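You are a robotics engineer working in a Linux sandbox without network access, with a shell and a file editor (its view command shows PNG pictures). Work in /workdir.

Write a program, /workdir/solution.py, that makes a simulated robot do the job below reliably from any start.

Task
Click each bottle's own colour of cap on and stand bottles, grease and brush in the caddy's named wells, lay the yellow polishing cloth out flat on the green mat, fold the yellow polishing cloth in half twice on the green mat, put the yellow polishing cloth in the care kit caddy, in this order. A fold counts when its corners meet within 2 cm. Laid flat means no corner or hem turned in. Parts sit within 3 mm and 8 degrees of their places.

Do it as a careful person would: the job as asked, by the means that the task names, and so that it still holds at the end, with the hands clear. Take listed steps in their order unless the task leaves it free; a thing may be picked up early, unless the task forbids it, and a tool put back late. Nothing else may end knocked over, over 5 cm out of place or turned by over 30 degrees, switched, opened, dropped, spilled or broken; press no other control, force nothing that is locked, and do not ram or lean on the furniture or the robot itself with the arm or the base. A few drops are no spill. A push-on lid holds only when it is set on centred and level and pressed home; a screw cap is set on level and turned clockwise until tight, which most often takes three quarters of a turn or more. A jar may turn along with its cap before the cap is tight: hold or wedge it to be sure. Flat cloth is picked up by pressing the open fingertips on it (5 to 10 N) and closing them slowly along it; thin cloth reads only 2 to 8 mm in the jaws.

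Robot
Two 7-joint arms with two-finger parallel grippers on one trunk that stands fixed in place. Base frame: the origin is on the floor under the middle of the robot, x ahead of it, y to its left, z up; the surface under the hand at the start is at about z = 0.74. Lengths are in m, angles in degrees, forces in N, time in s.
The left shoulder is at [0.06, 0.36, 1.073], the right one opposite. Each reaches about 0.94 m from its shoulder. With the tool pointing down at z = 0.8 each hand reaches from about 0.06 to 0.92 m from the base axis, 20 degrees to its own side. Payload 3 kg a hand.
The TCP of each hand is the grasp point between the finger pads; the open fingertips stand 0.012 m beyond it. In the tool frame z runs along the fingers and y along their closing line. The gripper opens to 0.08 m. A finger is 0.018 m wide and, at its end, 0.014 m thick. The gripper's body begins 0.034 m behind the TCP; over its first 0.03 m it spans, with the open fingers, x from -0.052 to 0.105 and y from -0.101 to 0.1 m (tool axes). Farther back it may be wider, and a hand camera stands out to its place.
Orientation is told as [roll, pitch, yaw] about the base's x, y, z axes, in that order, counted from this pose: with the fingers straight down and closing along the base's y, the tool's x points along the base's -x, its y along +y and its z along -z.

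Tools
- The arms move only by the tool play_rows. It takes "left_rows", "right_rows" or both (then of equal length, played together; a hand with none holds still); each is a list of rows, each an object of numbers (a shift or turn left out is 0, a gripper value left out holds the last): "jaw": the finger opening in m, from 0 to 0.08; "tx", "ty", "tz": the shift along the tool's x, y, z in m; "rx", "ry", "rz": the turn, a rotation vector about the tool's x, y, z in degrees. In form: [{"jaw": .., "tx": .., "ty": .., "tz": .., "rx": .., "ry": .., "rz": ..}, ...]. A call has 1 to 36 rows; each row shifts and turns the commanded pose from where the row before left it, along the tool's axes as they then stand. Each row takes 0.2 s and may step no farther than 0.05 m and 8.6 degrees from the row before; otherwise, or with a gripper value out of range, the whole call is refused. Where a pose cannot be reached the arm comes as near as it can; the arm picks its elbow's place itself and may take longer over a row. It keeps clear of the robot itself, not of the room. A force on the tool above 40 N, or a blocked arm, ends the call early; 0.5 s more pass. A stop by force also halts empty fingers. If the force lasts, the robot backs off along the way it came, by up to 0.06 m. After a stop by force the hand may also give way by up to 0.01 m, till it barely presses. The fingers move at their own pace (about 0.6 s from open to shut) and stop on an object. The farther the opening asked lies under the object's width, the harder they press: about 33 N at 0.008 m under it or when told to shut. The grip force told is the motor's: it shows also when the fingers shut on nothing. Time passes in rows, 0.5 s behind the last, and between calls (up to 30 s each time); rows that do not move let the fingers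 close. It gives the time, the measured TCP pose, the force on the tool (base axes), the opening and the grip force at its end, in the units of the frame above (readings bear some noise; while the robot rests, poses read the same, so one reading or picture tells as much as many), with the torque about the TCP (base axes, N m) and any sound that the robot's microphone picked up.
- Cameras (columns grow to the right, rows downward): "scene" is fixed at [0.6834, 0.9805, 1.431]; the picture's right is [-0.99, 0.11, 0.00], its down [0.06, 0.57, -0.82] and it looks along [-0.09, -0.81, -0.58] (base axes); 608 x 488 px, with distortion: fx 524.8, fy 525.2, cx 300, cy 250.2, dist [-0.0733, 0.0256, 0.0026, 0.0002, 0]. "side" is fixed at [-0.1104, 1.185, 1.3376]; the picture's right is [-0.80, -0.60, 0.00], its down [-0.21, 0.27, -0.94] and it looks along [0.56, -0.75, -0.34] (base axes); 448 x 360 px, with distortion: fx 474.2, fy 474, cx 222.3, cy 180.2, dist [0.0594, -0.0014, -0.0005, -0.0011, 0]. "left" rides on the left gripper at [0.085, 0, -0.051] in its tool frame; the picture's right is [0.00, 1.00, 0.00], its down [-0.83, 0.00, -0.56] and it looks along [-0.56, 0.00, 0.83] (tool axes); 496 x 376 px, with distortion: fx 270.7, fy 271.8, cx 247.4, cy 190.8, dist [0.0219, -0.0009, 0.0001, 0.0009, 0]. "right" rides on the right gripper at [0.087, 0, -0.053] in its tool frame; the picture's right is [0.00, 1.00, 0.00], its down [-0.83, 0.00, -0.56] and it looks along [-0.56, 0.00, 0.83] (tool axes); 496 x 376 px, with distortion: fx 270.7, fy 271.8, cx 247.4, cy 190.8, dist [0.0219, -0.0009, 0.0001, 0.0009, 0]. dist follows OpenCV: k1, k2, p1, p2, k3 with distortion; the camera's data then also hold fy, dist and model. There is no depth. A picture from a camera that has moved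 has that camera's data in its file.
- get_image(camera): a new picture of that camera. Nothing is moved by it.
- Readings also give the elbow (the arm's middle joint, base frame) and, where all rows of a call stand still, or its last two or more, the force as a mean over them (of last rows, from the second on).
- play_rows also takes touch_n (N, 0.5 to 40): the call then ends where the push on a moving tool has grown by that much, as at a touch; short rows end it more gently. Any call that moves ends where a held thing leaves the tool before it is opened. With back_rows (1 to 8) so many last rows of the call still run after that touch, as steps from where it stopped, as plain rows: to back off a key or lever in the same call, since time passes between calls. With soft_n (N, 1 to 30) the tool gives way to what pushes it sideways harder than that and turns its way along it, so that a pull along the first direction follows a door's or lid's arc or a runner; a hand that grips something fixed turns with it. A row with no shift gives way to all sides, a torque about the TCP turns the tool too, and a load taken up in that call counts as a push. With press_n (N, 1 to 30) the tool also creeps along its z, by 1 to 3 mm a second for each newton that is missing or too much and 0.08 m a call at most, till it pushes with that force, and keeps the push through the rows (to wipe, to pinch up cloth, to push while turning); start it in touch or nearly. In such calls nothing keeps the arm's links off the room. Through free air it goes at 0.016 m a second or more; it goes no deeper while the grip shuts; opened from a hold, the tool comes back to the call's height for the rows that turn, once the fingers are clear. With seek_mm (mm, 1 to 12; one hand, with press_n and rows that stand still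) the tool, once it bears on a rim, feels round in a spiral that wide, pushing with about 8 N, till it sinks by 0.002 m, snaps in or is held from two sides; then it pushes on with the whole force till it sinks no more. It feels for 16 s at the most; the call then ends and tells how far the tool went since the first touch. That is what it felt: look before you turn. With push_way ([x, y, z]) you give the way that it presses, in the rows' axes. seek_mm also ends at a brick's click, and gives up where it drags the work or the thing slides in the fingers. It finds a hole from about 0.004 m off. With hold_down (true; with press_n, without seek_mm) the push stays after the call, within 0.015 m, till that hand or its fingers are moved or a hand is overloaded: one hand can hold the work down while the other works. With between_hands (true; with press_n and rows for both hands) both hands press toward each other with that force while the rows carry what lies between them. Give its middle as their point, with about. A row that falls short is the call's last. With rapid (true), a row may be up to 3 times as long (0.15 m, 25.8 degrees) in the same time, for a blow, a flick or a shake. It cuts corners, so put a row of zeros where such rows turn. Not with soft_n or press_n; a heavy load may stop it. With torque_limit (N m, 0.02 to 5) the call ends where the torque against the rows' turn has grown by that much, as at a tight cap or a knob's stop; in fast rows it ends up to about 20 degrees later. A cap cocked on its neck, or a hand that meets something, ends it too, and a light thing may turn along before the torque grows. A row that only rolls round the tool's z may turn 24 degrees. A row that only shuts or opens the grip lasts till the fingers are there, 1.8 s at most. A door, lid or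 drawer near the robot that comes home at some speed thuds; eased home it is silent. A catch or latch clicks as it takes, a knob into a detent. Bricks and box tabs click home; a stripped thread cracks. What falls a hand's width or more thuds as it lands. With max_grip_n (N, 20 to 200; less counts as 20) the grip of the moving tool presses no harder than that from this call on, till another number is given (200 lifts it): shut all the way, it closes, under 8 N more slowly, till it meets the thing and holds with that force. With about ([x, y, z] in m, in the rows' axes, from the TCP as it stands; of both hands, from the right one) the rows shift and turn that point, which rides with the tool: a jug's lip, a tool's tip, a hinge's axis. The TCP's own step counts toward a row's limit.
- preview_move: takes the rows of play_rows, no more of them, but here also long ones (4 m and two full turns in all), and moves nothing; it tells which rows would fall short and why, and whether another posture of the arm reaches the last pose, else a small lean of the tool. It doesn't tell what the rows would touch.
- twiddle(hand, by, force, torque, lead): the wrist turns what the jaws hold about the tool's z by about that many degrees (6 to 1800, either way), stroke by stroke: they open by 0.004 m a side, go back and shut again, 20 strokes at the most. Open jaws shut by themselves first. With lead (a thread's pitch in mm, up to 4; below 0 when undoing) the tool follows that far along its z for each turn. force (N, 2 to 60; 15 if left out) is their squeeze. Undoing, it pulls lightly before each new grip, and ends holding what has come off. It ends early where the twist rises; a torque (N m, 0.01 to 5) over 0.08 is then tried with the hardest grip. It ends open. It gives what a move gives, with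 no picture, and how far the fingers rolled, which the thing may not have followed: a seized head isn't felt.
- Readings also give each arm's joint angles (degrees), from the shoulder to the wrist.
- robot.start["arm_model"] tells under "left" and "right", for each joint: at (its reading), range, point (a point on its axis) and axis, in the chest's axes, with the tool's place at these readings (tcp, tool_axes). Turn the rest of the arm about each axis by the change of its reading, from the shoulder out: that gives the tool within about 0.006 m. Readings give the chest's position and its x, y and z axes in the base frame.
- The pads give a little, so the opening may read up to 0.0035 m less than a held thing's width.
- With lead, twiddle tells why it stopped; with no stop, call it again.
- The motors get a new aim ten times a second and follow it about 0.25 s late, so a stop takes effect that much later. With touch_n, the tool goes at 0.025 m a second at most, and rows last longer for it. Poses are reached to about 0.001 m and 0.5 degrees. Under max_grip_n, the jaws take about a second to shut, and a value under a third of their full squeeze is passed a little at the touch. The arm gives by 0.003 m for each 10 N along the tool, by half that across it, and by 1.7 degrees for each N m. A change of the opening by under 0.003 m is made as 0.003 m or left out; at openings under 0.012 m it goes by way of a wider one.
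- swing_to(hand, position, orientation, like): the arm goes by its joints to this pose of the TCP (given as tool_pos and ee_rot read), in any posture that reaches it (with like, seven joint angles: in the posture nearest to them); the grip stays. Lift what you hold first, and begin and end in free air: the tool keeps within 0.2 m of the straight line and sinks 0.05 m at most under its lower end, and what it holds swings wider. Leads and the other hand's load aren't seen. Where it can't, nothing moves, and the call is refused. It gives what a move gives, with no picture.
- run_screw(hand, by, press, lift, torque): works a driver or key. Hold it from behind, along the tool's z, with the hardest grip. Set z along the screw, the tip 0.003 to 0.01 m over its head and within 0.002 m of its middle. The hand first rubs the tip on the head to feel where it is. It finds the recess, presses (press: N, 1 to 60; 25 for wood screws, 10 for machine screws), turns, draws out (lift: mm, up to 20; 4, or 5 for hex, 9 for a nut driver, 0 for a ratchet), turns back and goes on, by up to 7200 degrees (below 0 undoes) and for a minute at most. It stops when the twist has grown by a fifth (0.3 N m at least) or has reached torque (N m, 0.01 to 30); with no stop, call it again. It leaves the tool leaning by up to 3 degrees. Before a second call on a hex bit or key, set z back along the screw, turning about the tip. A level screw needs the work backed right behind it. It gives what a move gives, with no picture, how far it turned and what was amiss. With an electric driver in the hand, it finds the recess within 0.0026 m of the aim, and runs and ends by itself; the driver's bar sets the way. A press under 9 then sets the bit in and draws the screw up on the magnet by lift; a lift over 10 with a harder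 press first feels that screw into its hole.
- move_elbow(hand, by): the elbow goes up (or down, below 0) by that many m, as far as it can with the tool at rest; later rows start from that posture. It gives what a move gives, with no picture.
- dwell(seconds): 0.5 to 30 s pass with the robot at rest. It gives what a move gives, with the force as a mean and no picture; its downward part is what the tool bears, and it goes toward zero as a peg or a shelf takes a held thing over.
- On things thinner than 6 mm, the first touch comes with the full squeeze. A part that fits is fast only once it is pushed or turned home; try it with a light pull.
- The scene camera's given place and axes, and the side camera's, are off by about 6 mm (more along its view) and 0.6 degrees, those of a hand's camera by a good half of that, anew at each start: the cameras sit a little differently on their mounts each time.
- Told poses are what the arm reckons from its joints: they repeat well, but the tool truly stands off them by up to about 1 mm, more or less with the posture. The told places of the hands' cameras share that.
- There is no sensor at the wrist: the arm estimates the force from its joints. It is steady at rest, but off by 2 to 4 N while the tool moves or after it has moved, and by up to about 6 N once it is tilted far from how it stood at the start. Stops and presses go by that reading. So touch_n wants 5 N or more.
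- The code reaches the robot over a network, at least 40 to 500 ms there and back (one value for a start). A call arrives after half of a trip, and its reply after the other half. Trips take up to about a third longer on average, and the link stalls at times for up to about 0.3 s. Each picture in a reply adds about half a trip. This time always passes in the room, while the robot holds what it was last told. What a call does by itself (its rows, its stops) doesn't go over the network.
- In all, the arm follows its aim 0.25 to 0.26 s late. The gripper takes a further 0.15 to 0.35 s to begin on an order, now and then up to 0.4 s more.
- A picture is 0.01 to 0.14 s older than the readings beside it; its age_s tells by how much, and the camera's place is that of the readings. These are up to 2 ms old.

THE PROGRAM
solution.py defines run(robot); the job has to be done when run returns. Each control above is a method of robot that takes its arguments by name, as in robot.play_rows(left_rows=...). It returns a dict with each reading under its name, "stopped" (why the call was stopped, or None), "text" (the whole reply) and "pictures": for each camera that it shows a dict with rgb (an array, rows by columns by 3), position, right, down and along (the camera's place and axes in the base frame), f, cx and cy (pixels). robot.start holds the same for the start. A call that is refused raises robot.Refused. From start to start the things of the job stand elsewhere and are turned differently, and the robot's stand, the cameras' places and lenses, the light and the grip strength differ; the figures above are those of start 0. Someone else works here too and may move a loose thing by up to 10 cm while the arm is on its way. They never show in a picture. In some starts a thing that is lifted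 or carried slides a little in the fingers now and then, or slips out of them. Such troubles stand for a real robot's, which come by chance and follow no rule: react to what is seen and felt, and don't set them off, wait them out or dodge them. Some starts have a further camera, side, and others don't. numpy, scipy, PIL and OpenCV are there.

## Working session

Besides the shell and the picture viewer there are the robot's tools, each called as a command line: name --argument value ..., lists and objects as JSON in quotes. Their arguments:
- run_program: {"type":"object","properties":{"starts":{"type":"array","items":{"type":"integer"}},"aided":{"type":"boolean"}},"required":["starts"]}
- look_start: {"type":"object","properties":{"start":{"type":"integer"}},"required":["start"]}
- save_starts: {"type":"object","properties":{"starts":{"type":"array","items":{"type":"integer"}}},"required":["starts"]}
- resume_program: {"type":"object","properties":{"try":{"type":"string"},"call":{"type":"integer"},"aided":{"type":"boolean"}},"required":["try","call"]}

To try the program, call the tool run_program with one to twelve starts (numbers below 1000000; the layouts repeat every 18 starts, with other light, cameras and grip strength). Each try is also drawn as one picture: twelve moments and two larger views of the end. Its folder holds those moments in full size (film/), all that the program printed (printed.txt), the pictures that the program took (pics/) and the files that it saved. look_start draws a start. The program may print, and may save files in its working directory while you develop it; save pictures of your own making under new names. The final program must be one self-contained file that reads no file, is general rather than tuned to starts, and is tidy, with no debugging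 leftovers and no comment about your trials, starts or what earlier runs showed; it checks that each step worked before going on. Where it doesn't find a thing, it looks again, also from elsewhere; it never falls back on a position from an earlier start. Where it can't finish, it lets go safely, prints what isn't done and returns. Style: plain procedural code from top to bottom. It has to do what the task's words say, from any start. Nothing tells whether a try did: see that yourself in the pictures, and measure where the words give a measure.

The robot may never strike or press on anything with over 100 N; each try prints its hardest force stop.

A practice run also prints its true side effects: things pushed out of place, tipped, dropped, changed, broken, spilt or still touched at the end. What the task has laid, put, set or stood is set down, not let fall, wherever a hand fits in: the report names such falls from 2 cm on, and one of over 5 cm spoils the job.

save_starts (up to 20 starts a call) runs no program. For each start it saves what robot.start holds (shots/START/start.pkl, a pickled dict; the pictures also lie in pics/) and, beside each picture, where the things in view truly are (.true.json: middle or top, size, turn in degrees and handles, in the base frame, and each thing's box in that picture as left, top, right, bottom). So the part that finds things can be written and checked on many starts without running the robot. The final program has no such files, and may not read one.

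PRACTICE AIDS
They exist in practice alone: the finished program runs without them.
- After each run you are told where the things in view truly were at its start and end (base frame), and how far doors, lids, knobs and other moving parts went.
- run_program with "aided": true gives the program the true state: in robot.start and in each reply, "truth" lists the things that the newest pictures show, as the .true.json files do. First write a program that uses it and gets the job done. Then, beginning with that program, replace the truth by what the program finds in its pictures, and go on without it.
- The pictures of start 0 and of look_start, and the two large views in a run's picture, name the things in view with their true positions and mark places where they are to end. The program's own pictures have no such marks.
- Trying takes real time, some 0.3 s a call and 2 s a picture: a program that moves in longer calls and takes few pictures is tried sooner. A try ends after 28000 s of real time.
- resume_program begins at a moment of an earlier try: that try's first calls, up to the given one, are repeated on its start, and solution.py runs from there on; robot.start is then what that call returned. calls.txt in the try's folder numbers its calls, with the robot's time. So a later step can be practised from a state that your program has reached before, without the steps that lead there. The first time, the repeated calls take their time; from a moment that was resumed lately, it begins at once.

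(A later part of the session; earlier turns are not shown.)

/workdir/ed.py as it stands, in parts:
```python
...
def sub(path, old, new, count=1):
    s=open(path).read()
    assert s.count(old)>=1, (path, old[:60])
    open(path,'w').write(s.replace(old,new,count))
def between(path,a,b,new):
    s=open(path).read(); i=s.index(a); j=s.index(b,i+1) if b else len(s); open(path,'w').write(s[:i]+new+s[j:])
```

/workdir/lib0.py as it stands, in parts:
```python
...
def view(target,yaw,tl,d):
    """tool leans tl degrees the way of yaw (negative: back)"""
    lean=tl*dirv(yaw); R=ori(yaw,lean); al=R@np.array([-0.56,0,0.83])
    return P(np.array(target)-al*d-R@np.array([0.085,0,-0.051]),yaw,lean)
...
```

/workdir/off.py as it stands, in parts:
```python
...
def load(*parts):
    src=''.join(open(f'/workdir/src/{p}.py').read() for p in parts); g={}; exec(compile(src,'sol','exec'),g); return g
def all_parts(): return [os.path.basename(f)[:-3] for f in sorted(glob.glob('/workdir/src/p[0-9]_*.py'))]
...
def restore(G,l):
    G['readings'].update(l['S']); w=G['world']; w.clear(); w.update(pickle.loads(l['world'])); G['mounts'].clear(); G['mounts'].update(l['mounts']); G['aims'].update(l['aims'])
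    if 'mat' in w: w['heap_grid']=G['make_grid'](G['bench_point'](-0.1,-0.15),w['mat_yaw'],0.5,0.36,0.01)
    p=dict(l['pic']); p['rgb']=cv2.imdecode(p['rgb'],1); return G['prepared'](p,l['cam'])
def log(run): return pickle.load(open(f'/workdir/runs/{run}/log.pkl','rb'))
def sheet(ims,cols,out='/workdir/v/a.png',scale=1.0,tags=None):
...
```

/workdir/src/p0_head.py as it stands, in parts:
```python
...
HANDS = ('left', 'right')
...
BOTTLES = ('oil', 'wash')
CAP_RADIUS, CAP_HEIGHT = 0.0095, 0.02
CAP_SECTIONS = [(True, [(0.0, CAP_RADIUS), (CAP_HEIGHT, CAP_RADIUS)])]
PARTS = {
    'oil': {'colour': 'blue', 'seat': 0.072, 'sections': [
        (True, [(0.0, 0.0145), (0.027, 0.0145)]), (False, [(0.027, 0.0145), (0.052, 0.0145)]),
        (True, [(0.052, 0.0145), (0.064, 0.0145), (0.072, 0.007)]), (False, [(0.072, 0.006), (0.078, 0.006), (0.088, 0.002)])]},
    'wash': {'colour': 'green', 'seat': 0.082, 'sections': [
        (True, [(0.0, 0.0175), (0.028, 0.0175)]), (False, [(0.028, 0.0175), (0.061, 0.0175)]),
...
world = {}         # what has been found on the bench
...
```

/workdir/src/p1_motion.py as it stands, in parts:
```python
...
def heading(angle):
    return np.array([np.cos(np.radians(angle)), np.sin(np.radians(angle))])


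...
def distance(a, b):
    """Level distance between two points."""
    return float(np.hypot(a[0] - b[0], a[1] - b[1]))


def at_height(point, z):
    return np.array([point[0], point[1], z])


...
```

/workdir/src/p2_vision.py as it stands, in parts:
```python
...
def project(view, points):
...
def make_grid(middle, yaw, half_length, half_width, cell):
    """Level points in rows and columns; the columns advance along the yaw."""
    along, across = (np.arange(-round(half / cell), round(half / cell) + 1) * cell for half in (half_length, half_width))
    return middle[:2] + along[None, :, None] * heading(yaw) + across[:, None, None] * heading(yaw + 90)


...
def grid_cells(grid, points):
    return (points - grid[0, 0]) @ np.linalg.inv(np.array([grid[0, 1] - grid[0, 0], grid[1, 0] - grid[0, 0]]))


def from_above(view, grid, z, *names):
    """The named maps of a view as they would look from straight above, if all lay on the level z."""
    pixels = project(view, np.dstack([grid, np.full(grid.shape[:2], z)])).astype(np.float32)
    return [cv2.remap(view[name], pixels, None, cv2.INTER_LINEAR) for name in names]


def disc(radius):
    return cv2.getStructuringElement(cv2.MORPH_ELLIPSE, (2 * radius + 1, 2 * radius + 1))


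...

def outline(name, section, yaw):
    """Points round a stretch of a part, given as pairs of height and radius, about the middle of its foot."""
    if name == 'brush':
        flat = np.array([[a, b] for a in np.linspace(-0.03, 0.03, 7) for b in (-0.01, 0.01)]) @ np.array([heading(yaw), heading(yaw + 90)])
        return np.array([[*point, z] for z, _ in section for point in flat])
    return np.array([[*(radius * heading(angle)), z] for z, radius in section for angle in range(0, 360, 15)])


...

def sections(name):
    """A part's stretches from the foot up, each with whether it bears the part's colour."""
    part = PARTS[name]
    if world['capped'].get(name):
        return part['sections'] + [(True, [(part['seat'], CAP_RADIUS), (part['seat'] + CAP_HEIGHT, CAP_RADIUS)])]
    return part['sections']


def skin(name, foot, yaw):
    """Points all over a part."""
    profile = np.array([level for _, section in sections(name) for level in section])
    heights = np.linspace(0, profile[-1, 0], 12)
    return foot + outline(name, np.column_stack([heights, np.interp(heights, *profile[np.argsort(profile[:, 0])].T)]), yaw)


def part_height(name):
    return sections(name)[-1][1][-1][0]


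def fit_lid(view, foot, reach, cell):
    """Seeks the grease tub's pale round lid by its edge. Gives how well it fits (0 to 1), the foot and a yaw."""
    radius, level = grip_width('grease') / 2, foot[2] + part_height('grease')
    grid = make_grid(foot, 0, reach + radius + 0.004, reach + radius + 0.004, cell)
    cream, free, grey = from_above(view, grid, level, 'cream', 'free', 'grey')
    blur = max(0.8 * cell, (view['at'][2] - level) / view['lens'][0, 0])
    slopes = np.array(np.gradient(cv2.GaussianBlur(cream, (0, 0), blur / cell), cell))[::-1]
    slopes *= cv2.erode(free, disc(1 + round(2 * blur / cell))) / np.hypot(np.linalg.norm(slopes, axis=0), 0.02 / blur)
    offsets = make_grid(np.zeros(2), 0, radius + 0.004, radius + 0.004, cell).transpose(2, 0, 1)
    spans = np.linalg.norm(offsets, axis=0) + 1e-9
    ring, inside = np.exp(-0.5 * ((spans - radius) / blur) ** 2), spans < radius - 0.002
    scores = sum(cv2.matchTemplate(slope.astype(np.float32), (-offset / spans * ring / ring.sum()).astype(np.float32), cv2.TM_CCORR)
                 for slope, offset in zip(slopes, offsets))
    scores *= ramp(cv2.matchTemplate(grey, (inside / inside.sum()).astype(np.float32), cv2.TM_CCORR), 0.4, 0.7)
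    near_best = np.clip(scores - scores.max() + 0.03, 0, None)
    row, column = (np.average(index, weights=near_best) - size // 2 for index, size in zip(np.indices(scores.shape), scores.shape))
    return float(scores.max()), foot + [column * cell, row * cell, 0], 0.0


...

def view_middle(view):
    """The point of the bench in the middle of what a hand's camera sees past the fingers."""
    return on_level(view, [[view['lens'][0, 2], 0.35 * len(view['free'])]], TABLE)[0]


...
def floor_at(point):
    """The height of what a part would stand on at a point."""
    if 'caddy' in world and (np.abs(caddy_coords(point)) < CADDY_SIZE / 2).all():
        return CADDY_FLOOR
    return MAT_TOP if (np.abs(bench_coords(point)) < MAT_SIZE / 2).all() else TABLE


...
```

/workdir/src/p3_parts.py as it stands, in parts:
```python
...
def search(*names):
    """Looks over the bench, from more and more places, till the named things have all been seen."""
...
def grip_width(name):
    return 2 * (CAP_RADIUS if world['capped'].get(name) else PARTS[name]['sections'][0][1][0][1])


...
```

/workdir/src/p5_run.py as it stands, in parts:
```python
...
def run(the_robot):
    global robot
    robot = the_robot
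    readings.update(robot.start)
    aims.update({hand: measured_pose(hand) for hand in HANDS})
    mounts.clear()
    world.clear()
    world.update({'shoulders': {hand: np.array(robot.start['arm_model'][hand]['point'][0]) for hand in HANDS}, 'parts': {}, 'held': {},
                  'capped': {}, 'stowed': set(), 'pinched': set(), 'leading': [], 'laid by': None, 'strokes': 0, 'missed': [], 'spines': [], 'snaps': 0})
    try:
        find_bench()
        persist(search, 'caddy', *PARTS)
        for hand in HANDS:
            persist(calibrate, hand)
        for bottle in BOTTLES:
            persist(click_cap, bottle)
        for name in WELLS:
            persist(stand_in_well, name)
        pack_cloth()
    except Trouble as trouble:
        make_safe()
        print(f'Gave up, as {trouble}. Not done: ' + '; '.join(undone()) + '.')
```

```bash
cd /workdir && grep -n -m40 -E "grease|went wrong|!" runs/072_start43/out.txt | cut -c1-200 | sed -n 6,40p; cat > t63.py <<'EOF'
# crops round a part: t63.py RUN name k,k,k
from off import *
import sys
G=load(*all_parts()); globals().update(G)
run=[r for r in os.listdir('runs') if r.startswith(sys.argv[1])][-1]; L=log(run); ims=[];tags=[]
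for k in map(int,sys.argv[3].split(',')):
    v=restore(G,L[k]); t=[t for t in L[k]['truth'] or [] if sys.argv[2] in t['name']]
    if not t: continue
    print(k,{a:b for a,b in t[0].items() if a not in('box',)})
    c=project(v,np.array(t[0].get('middle',t[0].get('top')))); R=70; z=3
    M=np.array([[z,0,z*(R-c[0])],[0,z,z*(R-c[1])]]); ims.append(cv2.warpAffine(np.clip(v['rgb']*1.2,0,255).astype(np.uint8),M,(2*R*z,)*2,flags=cv2.INTER_CUBIC)); tags.append(str(k))
sheet(ims,4,tags=tags,scale=1)
EOF
python3 t63.py 072_start43 grease 2,22,24,25,26,27,35,36 | cut -c1-300
```

```text
20:  ! 89.0 ['heard: snap']
23:    note_things (dict,brush) -> (caddy,oil,brush,grease) t 94.8 #16
30:stand_in_well (grease) t 118.5 #19
31:  pick (right,grease) t 118.5 #19
32:    note_things (dict,grease) -> (grease) t 127.6 #20
34:  into_well (right,grease) t 135.4 #20
35:    ! 137.4 ['heard: thud', 'stopped in row 7 (right hand): the held thing left the tool; the commanded pose is now the measured one']
36:A step went wrong: stopped in row 7 (right hand): the held thing left the tool; the commanded pose is now the measured one.
38:search (caddy,oil,wash,grease) t 138.3 #20
39:  note_things (dict) -> (caddy,wash,oil,grease) t 144.0 #21
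41:stand_in_well (grease) t 146.7 #22
42:  pick (right,grease) t 146.7 #22
43:    note_things (dict,grease) -> (grease) t 154.4 #23
45:A step went wrong: the grease is not in the fingers.
47:search (caddy,oil,wash,grease) t 164.6 #23
48:  note_things (dict) -> (caddy,wash,oil,grease) t 170.3 #24
50:stand_in_well (grease) t 173.1 #25
51:  pick (right,grease) t 173.1 #25
52:    note_things (dict,grease) -> () t 180.7 #26
53:    search (grease) t 180.7 #26
54:      note_things (dict) -> (caddy,wash,oil,grease) t 187.1 #27
55:    note_things (dict,grease) -> () t 193.6 #28
56:    search (grease) t 193.6 #28
57:      note_things (dict) -> (caddy,wash,oil,grease) t 200.0 #29
58:    note_things (dict,grease) -> () t 206.4 #30
59:    search (grease) t 206.4 #30
60:      note_things (dict) -> (caddy,wash,oil,grease) t 212.8 #31
61:    note_things (dict,grease) -> () t 219.3 #32
62:    search (grease) t 219.3 #32
63:      note_things (dict) -> (caddy,wash,oil,grease) t 226.3 #33
64:A step went wrong: the grease is not where it was seen.
66:search (caddy,oil,wash,grease) t 226.3 #33
67:  note_things (dict) -> (caddy,wash,oil,grease) t 228.5 #34
69:stand_in_well (grease) t 231.2 #35
70:  pick (right,grease) t 231.2 #35
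2 {'name': 'grease tub', 'centre': [0.584, 0.177, 0.759], 'size': [0.04, 0.04, 0.038], 'yaw': -141.0, 'tilt': 0, 'foot_top_z': [0.74, 0.778]}
22 {'name': 'grease tub', 'centre': [0.587, 0.15, 0.76], 'size': [0.04, 0.04, 0.038], 'yaw': -52.0, 'tilt': 89, 'foot_top_z': [0.738, 0.783]}
24 {'name': 'grease tub', 'centre': [0.581, 0.151, 0.76], 'size': [0.04, 0.04, 0.038], 'yaw': -154.0, 'tilt': 89, 'foot_top_z': [0.74, 0.78]}
25 {'name': 'grease tub', 'centre': [0.581, 0.151, 0.76], 'size': [0.04, 0.04, 0.038], 'yaw': -154.0, 'tilt': 89, 'foot_top_z': [0.74, 0.78]}
26 {'name': 'grease tub', 'centre': [0.581, 0.151, 0.76], 'size': [0.04, 0.04, 0.038], 'yaw': -154.0, 'tilt': 89, 'foot_top_z': [0.74, 0.78]}
27 {'name': 'grease tub', 'centre': [0.581, 0.151, 0.76], 'size': [0.04, 0.04, 0.038], 'yaw': -154.0, 'tilt': 89, 'foot_top_z': [0.74, 0.78]}
35 {'name': 'grease tub', 'centre': [0.581, 0.151, 0.76], 'size': [0.04, 0.04, 0.038], 'yaw': -154.0, 'tilt': 89, 'foot_top_z': [0.74, 0.78]}
36 {'name': 'grease tub', 'centre': [0.581, 0.151, 0.76], 'size': [0.04, 0.04, 0.038], 'yaw': -154.0, 'tilt': 89, 'foot_top_z': [0.74, 0.78]}
```

View /workdir/v/a.png

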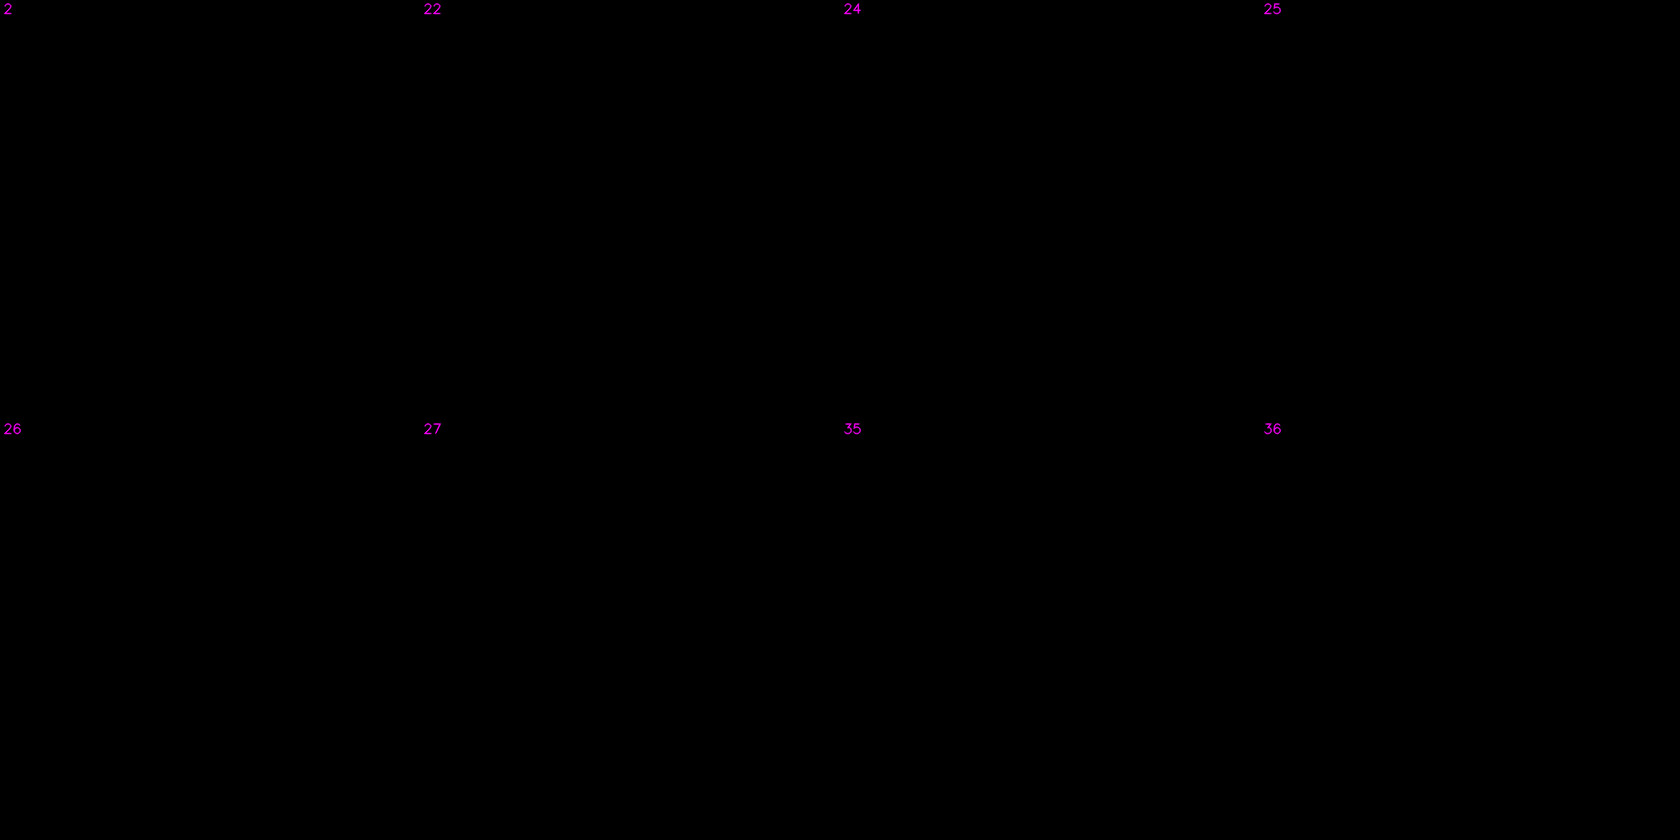

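```bash
cd /workdir && sed -i "s/t\[0\].get('middle',t\[0\].get('top'))/t[0]['centre']/" t63.py && python3 t63.py 072_start43 grease 2,22,24,25,26,27,35,36 >/dev/null; cat > t64.py <<'EOF'
import glob,re
n=0
for f in sorted(glob.glob('runs/0*_start*/out.txt')):
    T=open(f).read().split('\n')
    if not any(l.startswith('click_cap') for l in T): continue
    n+=1; cur=None
    for i,l in enumerate(T):
        if 'C|' in l: break
        m=re.match(r'\s*pick \((\w+),([a-z ]+)',l)
        if m: cur=m[2]; t0=re.search(r't (\S+)',l[m.end():])
        if ('left the tool' in l or 'has slipped' in l) and l.startswith('A step'):
            gave=any('Gave up' in x and 'well' in x for x in T)
            prev=[x.strip()[:40] for x in T[i-3:i] if not x.strip().startswith(('!','note'))][-1:]
            print(f[5:-8],cur,l[19:60],prev,'GAVE UP' if gave else '')
print(n)
EOF
python3 t64.py; sed -n '/^def drops/,$p' src/exp8.py
```

```text
069_start19 brush stopped in row 9 (left hand): the held th ['into_well (left,brush) t 106.8 #15'] GAVE UP
069_start28 brush stopped in row 6 (left hand): the held th ['into_well (left,brush) t 124.5 #15'] 
070_start27 brush stopped in row 3 (left hand): the held th [] 
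070_start27 wash stopped in row 2 (right hand): the held t ['lower (right,[0.6698, -0.0094, 0.839, 35'] 
071_start14 oil stopped in row 1 (right hand): the held t ['into_well (right,oil) t 225.3 #30'] 
071_start33 grease stopped in row 2 (right hand): the held t ['lower (right,[0.5818, 0.1267, 0.7745, -5'] 
071_start34 wash stopped in row 2 (left hand): the held th ['lower (left,[0.5222, 0.1511, 0.81, -25.0'] 
072_start43 grease stopped in row 7 (right hand): the held t ['into_well (right,grease) t 135.4 #20'] GAVE UP
072_start45 wash stopped in row 2 (right hand): the held t ['lower (right,[0.6709, -0.0103, 0.839, 35'] 
86
def drops():
    make_safe()
    for name in ('brush','grease',BOTTLES[pick_var(2)]):
        try:
            world['stowed'].discard(name); hand=min(HANDS,key=lambda h:(pose_for(h,name,world['parts'][name],0.016) or [99])[0]); pick(hand,name)
            spot=bench_point(RNG[0].uniform(-0.36,-0.12),RNG[0].uniform(-0.15,0.06))
            hover(hand,reaching(hand,at_height(spot,CARRY_Z),aims[hand][3])); set_jaws([hand],0.07); del world['held'][hand]; call('dwell',seconds=2.0)
            look(hand); look_at(spot,0.3); t=[t for t in TRUTH if name in t['name'].lower() and 'cap' not in t['name']]
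            print('DROP',name,'#%d'%(len(LOG)-1),bench_coords(spot).round(3),t)
        except Trouble as e: print('drop failed',e); make_safe()
_pc=pack_cloth
def pack_cloth():
    try: _pc()
    except (SystemError,Trouble) as e: print('END',e)
    drops()
```

View /workdir/v/a.png

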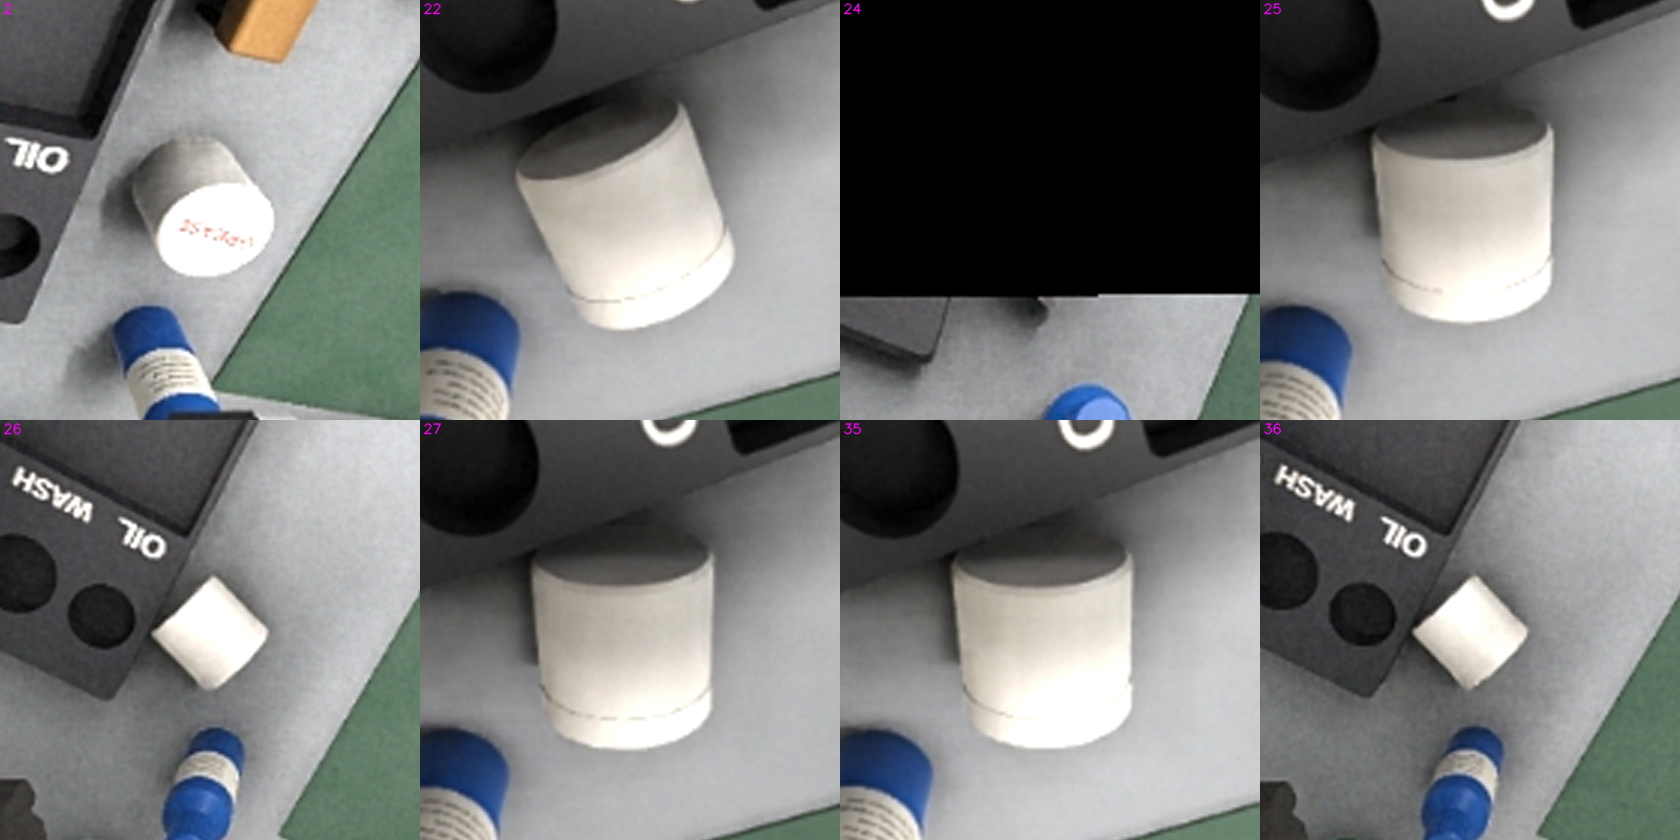

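```bash
cd /workdir && grep -h "^DROP" runs/070_start*/out.txt | sed "s/'name': //; s/'size': \[[^]]*\], //; s/, 'box'.*//" | cut -c1-200; grep -l "^DROP" runs/070_start*/out.txt | tr '\n' ' '; cat off.py; sed -n '60,200p' src/dev.py | cut -c1-260
```

```text
DROP oil #102 [-0.172 -0.028] [{'oil bottle', 'centre': [0.647, 0.306, 0.758], 'yaw': -28.0, 'tilt': 90, 'foot_top_z': [0.738, 0.777]}]
DROP oil #104 [-0.161  0.033] [{'oil bottle', 'centre': [0.629, 0.365, 0.757], 'yaw': 141.0, 'tilt': 90, 'foot_top_z': [0.736, 0.778]}]
DROP oil #109 [-0.3   -0.076] [{'oil bottle', 'centre': [0.549, 0.114, 0.784], 'yaw': 73.0, 'tilt': 0, 'foot_top_z': [0.74, 0.828]}]
DROP oil #103 [-0.161  0.033] [{'oil bottle', 'centre': [0.639, 0.228, 0.787], 'yaw': -24.0, 'tilt': 0, 'foot_top_z': [0.743, 0.831]}]
DROP oil #99 [-0.302 -0.131] [{'oil bottle', 'centre': [0.71, -0.038, 0.755], 'yaw': 75.0, 'tilt': 90, 'foot_top_z': [0.734, 0.776]}]
DROP oil #114 [-0.183 -0.022] [{'oil bottle', 'centre': [0.649, 0.235, 0.758], 'yaw': 173.0, 'tilt': 90, 'foot_top_z': [0.737, 0.778]}]
DROP oil #108 [-0.321  0.02 ] [{'oil bottle', 'centre': [0.549, 0.176, 0.755], 'yaw': -46.0, 'tilt': 90, 'foot_top_z': [0.734, 0.776]}]
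DROP oil #93 [-0.195  0.024] [{'oil bottle', 'centre': [0.649, 0.187, 0.757], 'yaw': -57.0, 'tilt': 90, 'foot_top_z': [0.742, 0.771]}]
runs/070_start18/out.txt runs/070_start20/out.txt runs/070_start21/out.txt runs/070_start22/out.txt runs/070_start24/out.txt runs/070_start25/out.txt runs/070_start26/out.txt runs/070_start28/out.txt import pickle,json,glob,numpy as np,cv2,time,os
def load(*parts):
    src=''.join(open(f'/workdir/src/{p}.py').read() for p in parts); g={}; exec(compile(src,'sol','exec'),g); return g
def all_parts(): return [os.path.basename(f)[:-3] for f in sorted(glob.glob('/workdir/src/p[0-9]_*.py'))]
def start_truth(s):
    T={}
    for f in glob.glob(f'/workdir/shots/{s}/pics/*.true.json'):
        d=json.load(open(f)); d=d['things'] if 'things' in d else list(d.values())[0]
        for t in d: T[(t['name'],tuple(t.get('centre',t.get('top'))))]=t
    return list(T.values())
def restore(G,l):
    G['readings'].update(l['S']); w=G['world']; w.clear(); w.update(pickle.loads(l['world'])); G['mounts'].clear(); G['mounts'].update(l['mounts']); G['aims'].update(l['aims'])
    if 'mat' in w: w['heap_grid']=G['make_grid'](G['bench_point'](-0.1,-0.15),w['mat_yaw'],0.5,0.36,0.01)
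    p=dict(l['pic']); p['rgb']=cv2.imdecode(p['rgb'],1); return G['prepared'](p,l['cam'])
def log(run): return pickle.load(open(f'/workdir/runs/{run}/log.pkl','rb'))
def sheet(ims,cols,out='/workdir/v/a.png',scale=1.0,tags=None):
    ims=[np.clip(i,0,255).astype(np.uint8) for i in ims]; ims=[np.dstack([i]*3) if i.ndim==2 else i.copy() for i in ims]
    ims=[cv2.resize(i,None,fx=scale,fy=scale,interpolation=cv2.INTER_AREA) for i in ims]
    h=max(i.shape[0] for i in ims); w=max(i.shape[1] for i in ims); W=np.zeros((h*((len(ims)+cols-1)//cols),w*cols,3),np.uint8)
    for k,i in enumerate(ims):
        if tags: cv2.putText(i,str(tags[k]),(3,13),0,0.45,(255,0,255),1,cv2.LINE_AA)
        W[h*(k//cols):h*(k//cols)+i.shape[0],w*(k%cols):w*(k%cols)+i.shape[1]]=i
    cv2.imwrite(out,W[...,::-1])
        r=rectangle(cl['outline']); T=np.array([t['at'] for t in box_tips(cl)]); g=[round(1000*float(np.linalg.norm(a-b))) for a,b in itertools.combinations(C,2)]
        if len(world['spines'])==2:
            ax=np.array([heading(a) for a in world['spines']]); o_=np.argsort(-C[:,2]); more='gap %d est %s top-down %s'%(max(g),(1000*np.r_[np.linalg.norm(corner_gap(cl)),ax@corner_gap(cl)]).round().astype(int).tolist(),[(1000*np.r_[ax@(c[:2]-C[:,:2].mean(0))
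        elif world['spines']: more='gaps %s'%sorted(g)[:2]
        elif cl['area']>0.97*SIDE**2 and not world['pinched']:
            Q=square_corners(cl); P=np.array([q['at'] for q in Q]); B=bench_coords(cl['outline'])
            more='min %d u %d v %d..%d %s %s'%(1000*np.linalg.norm(P-np.roll(P,1,0),axis=1).min(),1000*B[:,0].min(),1000*B[:,1].min(),1000*B[:,1].max(),' '.join('%sc%d:%d/%d/%d'%('*'*just_held(q),ids(q['at'])[1],1000*q['short'],ids(q['at'])[0],1000*(C[ids(q['a
        else: more='hems '+' '.join('%.1f%s'%(f,'TF'[max(ids(e['at'])[0] for e in ends)>12]) for f,ends in whole_hems(cl))
        say('see #%d t%.0f open %.2f area %.2f %.0fx%.0f'%(len(LOG)-1,readings['t'],o,cl['area']/SIDE**2,1000*r[2],1000*r[3]),more)
    return cl
TMAX=2000
_see0=_see
def held(tag):
    look('scene'); C,o=true_cloth()
    if C is not None: say(tag,'#%d'%(len(LOG)-1),*['%s w%.1f %s'%(h[0],1000*width(h),' '.join('c%d%s'%(k,(1000*(c-measured(h)[0])@measured(h)[1]).round().astype(int).tolist()) for k,c in enumerate(C) if np.linalg.norm(c-measured(h)[0])<0.06)) for h in sorted(w
_pinch=pinch
def pinch(*a,**k):
    try: return _pinch(*a,**k)
    finally:
        if PICS: [look(h) for h in a[0]]
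        held('pinch')
_plan=plan_sweep
def plan_sweep(sk,places):
    s=_plan(sk,places)
    if s: say('sweep span %.3f base %s way %.0f line %.0f L%s R%s gap %.3f'%(s['span'],bench_coords(s['base']).round(2),s['way']-world['mat_yaw'],s['line']-world['mat_yaw'],s['left'].astype(int),s['right'].astype(int),min(arms_gap(station(s,*p)) for p in place
    return s
PICS=False
def report(tag,cam='scene'):
    look(cam); C,_=true_cloth(); ax=np.array([heading(world['spines'][-1]),heading(world['spines'][-1]+90)])
    if C is not None: say(tag,'#%d'%(len(LOG)-1),[(1000*np.r_[ax@(c[:2]-C[0,:2]),c[2]-MAT_TOP]).round().astype(int).tolist() for c in C],'gaps',[round(1000*float(np.linalg.norm(a-b))) for a,b in itertools.combinations(C,2)])
_again=spot_again
def spot_again(view,corner,eye):
    p=_again(view,corner,eye); C,_=true_cloth(); ax=np.array([corner['inward'],heading(angle_of(corner['inward'])+90)])
    if C is not None: say('again',view['camera'],'#%d'%(len(LOG)-1),'moved',(1000*ax@(p-corner['at'])).round(),'true',[(1000*np.r_[ax@(c[:2]-p),c[2]-MAT_TOP]).round().tolist() for c in C if distance(c,p)<0.03])
    return p
def resumed(r):
    global robot
    robot=r; st=pickle.loads(STATE); readings.update(st['S']); readings.update(r.start); world.update(st['world']); world['pinched']=set(world['pinched']); world.setdefault('leading',[]); world.setdefault('snaps',0); world.setdefault('laid by',None); world.set
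    world['heap_grid']=make_grid(bench_point(-0.1,-0.15),world['mat_yaw'],0.5,0.36,0.01)
    aims.update({h:measured_pose(h) for h in HANDS})
    for h in HANDS:
        if h not in mounts: calibrate(h)
    exec(RESUME)
STATE=None
_run=run
def run(r):
    out=sys.stdout; sys.stdout=open('out.txt','w',buffering=1)
    try: (resumed if STATE else _run)(r)
    except Exception: traceback.print_exc(file=sys.stdout); print(traceback.format_exc()[-300:],file=out)
    finally: print(mounts); pickle.dump(LOG,open('log.pkl','wb')); pickle.dump(CALLS,open('calls.pkl','wb'))
```

```bash
cd /workdir && cat > t65.py <<'EOF'
# index of logged hand pictures that show a tipped part
from off import *
idx=[]
for d in sorted(glob.glob('runs/0[67]*_start*'))+sorted(glob.glob('runs/0[89]*_start*')):
    if not os.path.exists(d+'/log.pkl') or int(d[5:8])<69: continue
    L=log(d[5:])
    for k,l in enumerate(L):
        for t in l['truth'] or []:
            if l['cam'] in('left','right') and abs(t.get('tilt',0))>30 and any(n in t['name'] for n in('bottle','brush','grease',' cap')): idx.append((d[5:],k,t['name'],t['tilt']))
pickle.dump(idx,open('v/tipped.pkl','wb'))
import collections
c=collections.defaultdict(list)
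for r,k,n,t in idx: c[r,n,t].append(k)
for a,b in c.items(): print(a,b[:12],len(b))
EOF
python3 t65.py; python3 t63.py 069_start19 brush 13,14,15,16,17,18,19,20 | cut -c1-200
```

```text
('069_start19', 'chain brush', 88) [15, 16, 17, 18, 19, 20] 6
('070_start18', 'oil bottle', 90) [101, 102] 2
('070_start18', 'bottle cap', 90) [101, 102] 2
('070_start20', 'oil bottle', 90) [103, 104] 2
('070_start20', 'bottle cap', 90) [103, 104] 2
('070_start24', 'oil bottle', 90) [98, 99] 2
('070_start24', 'bottle cap', 90) [98, 99] 2
('070_start25', 'oil bottle', 90) [113, 114] 2
('070_start25', 'bottle cap', 90) [113, 114] 2
('070_start26', 'oil bottle', 90) [107, 108] 2
('070_start26', 'bottle cap', 90) [107, 108] 2
('070_start28', 'oil bottle', 90) [92, 93] 2
('070_start28', 'bottle cap', 90) [92, 93] 2
('072_start43', 'grease tub', 89) [20, 21, 22, 23, 24, 25, 26, 27, 28, 29, 30, 31] 33
13 {'name': 'chain brush', 'centre': [0.477, 0.229, 0.758], 'size': [0.02, 0.06, 0.036], 'yaw': -60.0, 'tilt': 0, 'foot_top_z': [0.74, 0.776]}
14 {'name': 'chain brush', 'centre': [0.477, 0.229, 0.758], 'size': [0.02, 0.06, 0.036], 'yaw': -60.0, 'tilt': 0, 'foot_top_z': [0.74, 0.776]}
15 {'name': 'chain brush', 'centre': [0.403, 0.143, 0.754], 'size': [0.02, 0.06, 0.036], 'yaw': 86.0, 'tilt': 88, 'foot_top_z': [0.743, 0.764]}
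16 {'name': 'chain brush', 'centre': [0.403, 0.143, 0.754], 'size': [0.02, 0.06, 0.036], 'yaw': 86.0, 'tilt': 88, 'foot_top_z': [0.743, 0.764]}
17 {'name': 'chain brush', 'centre': [0.403, 0.143, 0.754], 'size': [0.02, 0.06, 0.036], 'yaw': 86.0, 'tilt': 88, 'foot_top_z': [0.743, 0.764]}
18 {'name': 'chain brush', 'centre': [0.403, 0.143, 0.754], 'size': [0.02, 0.06, 0.036], 'yaw': 86.0, 'tilt': 88, 'foot_top_z': [0.743, 0.764]}
19 {'name': 'chain brush', 'centre': [0.403, 0.143, 0.754], 'size': [0.02, 0.06, 0.036], 'yaw': 86.0, 'tilt': 88, 'foot_top_z': [0.743, 0.764]}
20 {'name': 'chain brush', 'centre': [0.403, 0.143, 0.754], 'size': [0.02, 0.06, 0.036], 'yaw': 86.0, 'tilt': 88, 'foot_top_z': [0.743, 0.764]}
```

View /workdir/v/a.png

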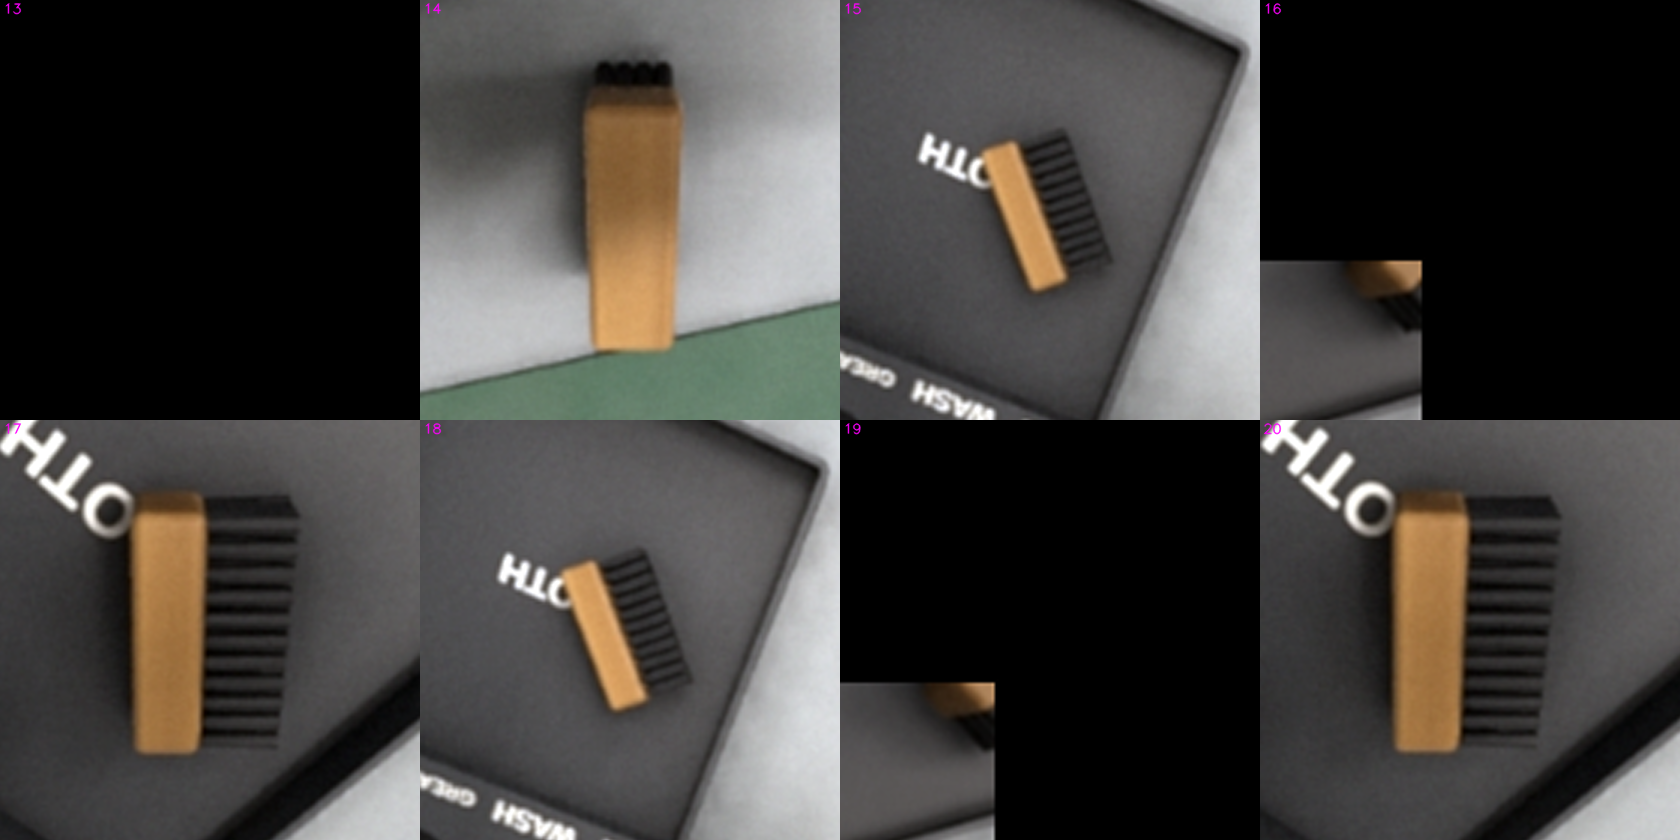

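```bash
cd /workdir && cp -r src src_bak12 && cat > e73.py <<'EOF'
from ed import *
between(V, "def outline(name, section, yaw):", "def sections(name):", '''def outline(name, section, yaw, fallen):
    """Points round a stretch of a part, given as pairs of height and radius, about the place under its middle.

    The top of a fallen part points along the yaw.
    """
    if name == 'brush':
        points = np.array([[a, b, z] for z, radius in section for a in np.linspace(-0.5, 0.5, 7) * BRUSH_LENGTH for b in (-radius, radius)])
    else:
        points = np.array([[*(radius * heading(angle)), z] for z, radius in section for angle in range(0, 360, 15)])
    if fallen:
        points = points[:, [2, 0, 1]] + [-part_height(name) / 2, 0, foot_radius(name)]
    return np.column_stack([points[:, :2] @ [heading(yaw), heading(yaw + 90)], points[:, 2]])


def silhouette(view, grid, level, name, foot, yaw, fallen=False):
    """How a view shows a part on a grid at some level: 2 where it has its colour, 1 for the rest of it."""
    canvas, from_foot = np.zeros(grid.shape[:2], np.uint8), fallen and (view['at'] - foot)[:2] @ heading(yaw) < 0
    for coloured, section in sections(name)[::-1 if from_foot else 1]:
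        rays = foot + outline(name, section, yaw, fallen) - view['at']
        cells = grid_cells(grid, view['at'][:2] + rays[:, :2] * (level - view['at'][2]) / rays[:, 2:])
        cv2.fillConvexPoly(canvas, cv2.convexHull(np.round(cells * 16).astype(np.int32)), 2 if coloured else 1, shift=4)
    return canvas


def stencil(view, grid, level, name, foot, yaw):
    """Weights that add up to 1 where a standing part's colour should show and to -1 on a band round the part."""
    canvas = silhouette(view, grid, level, name, foot, yaw)
    band = (cv2.dilate(canvas, disc(round(0.004 / distance(grid[0, 0], grid[0, 1])))) > 0) & (canvas == 0)
    return ((canvas == 2) / max((canvas == 2).sum(), 1) - band / max(band.sum(), 1)).astype(np.float32)


''')
sub(V, "np.interp(heights, *profile[np.argsort(profile[:, 0])].T)]), yaw)", "np.interp(heights, *profile[np.argsort(profile[:, 0])].T)]), yaw, name in world['fallen'])")
sub(V, '''def fit_lid(view, foot, reach, cell):''', '''def foot_radius(name):
    return PARTS[name]['sections'][0][1][0][1]


def fit_lid(view, foot, reach, cell):''')
sub(V, "radius, level = grip_width('grease') / 2,", "radius, level = foot_radius('grease'),")
sub(V, '''def view_middle(view):''', '''def edge_field(maps, faint):
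    """The edges in some maps as two planes: a vector at twice an edge's angle, of length 1 unless the edge is faint."""
    slopes = np.array([np.gradient(cv2.GaussianBlur(plane.astype(np.float32), (0, 0), 1.2)) for plane in maps])
    field = ((slopes[:, 1] + 1j * slopes[:, 0]) ** 2).sum(axis=0)
    field /= np.abs(field) + faint ** 2
    return np.dstack([field.real, field.imag]).astype(np.float32)


def fit_edges(view, name, near, yaws, fallen, reach, cell):
    """Slides a part's edges over those of a view. Gives how well they fit at best (0 to 1), the place and the yaw."""
    foot, margin, fits = at_height(near, floor_at(near)), round(reach / cell), []
    grid, level = make_grid(foot, 0, 0.09 + reach, 0.09 + reach, cell), foot[2] + (foot_radius(name) if fallen else part_height(name) / 2)
    rgb, free = from_above(view, grid, level, 'rgb', 'free')
    edges = edge_field(np.log(rgb + 20).transpose(2, 0, 1), 0.015) * cv2.erode(free, disc(2))[..., None]
    for yaw in yaws:
        canvas = silhouette(view, grid[margin:-margin, margin:-margin], level, name, foot, yaw, fallen)
        model = edge_field([canvas > 0, canvas > 1], 0.3)
        scores = cv2.matchTemplate(edges, model, cv2.TM_CCORR) / (np.linalg.norm(model, axis=2).sum() + 1e-6)
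        row, column = np.unravel_index(scores.argmax(), scores.shape)
        fits.append((float(scores.max()), foot + [(column - margin) * cell, (row - margin) * cell, 0], float(yaw)))
    return max(fits, key=lambda fit: fit[0])


def view_middle(view):''')
sub(H, "CAP_RADIUS, CAP_HEIGHT = 0.0095, 0.02", "CAP_RADIUS, CAP_HEIGHT, BRUSH_LENGTH = 0.0095, 0.02, 0.06")
sub(P, "2 * (CAP_RADIUS if world['capped'].get(name) else PARTS[name]['sections'][0][1][0][1])", "2 * (CAP_RADIUS if world['capped'].get(name) else foot_radius(name))")
sub(R, "'stowed': set(),", "'stowed': set(), 'fallen': set(),")
EOF
cat ed.py; PYTHONPATH=. python3 e73.py; sed -i "s/    if 'mat' in w: w\['heap_grid'\]/    w.setdefault('fallen',set()); w.setdefault('dropped',set())\n    if 'mat' in w: w['heap_grid']/" off.py
cat > t66.py <<'EOF'
# edge fits, standing against fallen, round the true place
from off import *
import sys,random
G=load(*all_parts()); globals().update(G)
NM={'chain brush':'brush','grease tub':'grease','oil bottle':'oil','wash bottle':'wash'}
def both(v,name,c):
    near=np.array(c)+[0.01,-0.012,0]
    f=fit_edges(v,name,near,range(0,360,8),True,0.04,0.002); f=fit_edges(v,name,f[1],f[2]+np.arange(-8,9,2),True,0.005,0.001)
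    u=fit_edges(v,name,near,range(0,180,8) if name=='brush' else [0],False,0.04,0.002); u=fit_edges(v,name,u[1],u[2]+np.arange(-8,9,2) if name=='brush' else [0],False,0.005,0.001)
    return f,u
def draw(v,name,f,c):
    p=project(v,np.array(c)); R=60; z=2; M=np.array([[z,0,z*(R-p[0])],[0,z,z*(R-p[1])]]); im=cv2.warpAffine(np.clip(v['rgb']*1.2,0,255).astype(np.uint8),M,(2*R*z,)*2,flags=cv2.INTER_CUBIC)
    for i,(col,s) in enumerate(sections(name)):
        q=project(v,f[1]+outline(name,s,f[2],True))@M[:,:2].T+M[:,2]; cv2.polylines(im,[cv2.convexHull(q.astype(np.int32))],True,(255,0,0) if col else (255,255,0),1)
    return im
ims=[];tags=[]
idx=[i for i in pickle.load(open('v/tipped.pkl','rb')) if i[2] in NM and not(i[0]=='072_start43' and i[1]>28)]; cache={}
for r,k,n,t in idx:
    L=cache.setdefault(r,None) or cache.__setitem__(r,log(r)) or cache[r]; v=restore(G,L[k]); T=[t for t in L[k]['truth'] if t['name']==n][0]; p=project(v,np.array(T['centre']))
    if not(30<p[0]<466 and 30<p[1]<330): continue
    t0=time.time(); f,u=both(v,NM[n],T['centre']); print(r,k,NM[n],'fallen %.2f up %.2f'%(f[0],u[0]),'off %.0f yaw %.0f'%(1000*distance(f[1],T['centre']),f[2]),'d %.2f'%np.linalg.norm(v['at']-T['centre']),'%.1fs'%(time.time()-t0))
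    ims.append(draw(v,NM[n],f,T['centre'])); tags.append('%s %d'%(r[-2:],k))
sheet(ims,7,tags=tags)
if len(sys.argv)>1:
  S={}
  for r in sorted(os.listdir('runs')):
    if r[:3] in sys.argv[1:] and r!='072_start43':
        L=log(r)
        for k in random.sample(range(2,22),5):
            if L[k]['cam'] not in HANDS: continue
            v=restore(G,L[k])
            for T in L[k]['truth']:
                p=project(v,np.array(T.get('centre',[0,0,0])))
                if T['name'] in NM and T['tilt']<5 and 40<p[0]<456 and 40<p[1]<260 and T['foot_top_z'][0]<0.743:
                    f,u=both(v,NM[T['name']],T['centre']); S.setdefault(T['name'],[]).append((f[0],u[0],np.linalg.norm(v['at']-T['centre'])))
  for n,s in S.items():
    s=np.array(s); print(n,len(s),'fallen',np.percentile(s[:,0],[5,50,95,100]).round(2),'up',np.percentile(s[:,1],[0,5,50,95]).round(2),'diff',np.percentile(s[:,0]-s[:,1],[5,50,90,95,100]).round(2))
EOF
python3 t66.py 072
```

```text
H,M,V,P,C,R,D=['src/%s.py'%n for n in('p0_head','p1_motion','p2_vision','p3_parts','p4_cloth','p5_run','dev')]
def sub(path, old, new, count=1):
    s=open(path).read()
    assert s.count(old)>=1, (path, old[:60])
    open(path,'w').write(s.replace(old,new,count))
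def between(path,a,b,new):
    s=open(path).read(); i=s.index(a); j=s.index(b,i+1) if b else len(s); open(path,'w').write(s[:i]+new+s[j:])
069_start19 15 brush fallen 0.78 up 0.76 off 1 yaw 86 d 0.37 0.2s
069_start19 17 brush fallen 0.78 up 0.57 off 2 yaw 266 d 0.20 0.2s
069_start19 18 brush fallen 0.78 up 0.78 off 1 yaw 86 d 0.37 0.2s
069_start19 20 brush fallen 0.79 up 0.58 off 2 yaw 266 d 0.20 0.2s
070_start18 101 oil fallen 0.87 up 0.56 off 4 yaw 62 d 0.30 0.2s
070_start18 102 oil fallen 0.89 up 0.59 off 3 yaw 62 d 0.30 0.2s
070_start20 103 oil fallen 0.83 up 0.60 off 3 yaw 52 d 0.31 0.2s
070_start20 104 oil fallen 0.83 up 0.54 off 4 yaw 52 d 0.30 0.2s
070_start24 98 oil fallen 0.79 up 0.46 off 3 yaw 346 d 0.29 0.2s
070_start24 99 oil fallen 0.82 up 0.40 off 3 yaw 346 d 0.30 0.2s
070_start25 114 oil fallen 0.87 up 0.47 off 2 yaw 262 d 0.28 0.2s
070_start26 107 oil fallen 0.77 up 0.47 off 2 yaw 44 d 0.30 0.2s
070_start26 108 oil fallen 0.78 up 0.67 off 1 yaw 44 d 0.30 0.2s
070_start28 92 oil fallen 0.83 up 0.15 off 2 yaw 314 d 0.28 0.2s
070_start28 93 oil fallen 0.86 up 0.62 off 3 yaw 314 d 0.29 0.2s
072_start43 20 grease fallen 0.91 up 0.63 off 0 yaw 224 d 0.39 0.2s
072_start43 22 grease fallen 0.59 up 0.42 off 1 yaw 50 d 0.19 0.2s
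072_start43 23 grease fallen 0.84 up 0.61 off 2 yaw 26 d 0.39 0.1s
072_start43 25 grease fallen 0.63 up 0.51 off 6 yaw 302 d 0.19 0.2s
072_start43 26 grease fallen 0.87 up 0.62 off 1 yaw 26 d 0.39 0.2s
072_start43 27 grease fallen 0.60 up 0.46 off 7 yaw 120 d 0.19 0.2s
072_start43 28 grease fallen 0.86 up 0.65 off 1 yaw 26 d 0.39 0.1s
grease tub 20 fallen [0.52 0.65 0.71 0.71] up [0.5  0.57 0.77 0.88] diff [-0.31 -0.08 -0.04 -0.03  0.08]
chain brush 18 fallen [0.52 0.65 0.84 0.85] up [0.63 0.63 0.76 0.86] diff [-0.3  -0.13  0.13  0.14  0.16]
oil bottle 11 fallen [0.37 0.46 0.57 0.62] up [0.56 0.6  0.79 0.85] diff [-0.46 -0.3  -0.08 -0.05 -0.02]
wash bottle 12 fallen [0.28 0.39 0.51 0.52] up [0.38 0.53 0.79 0.87] diff [-0.54 -0.38 -0.22 -0.16 -0.09]
```

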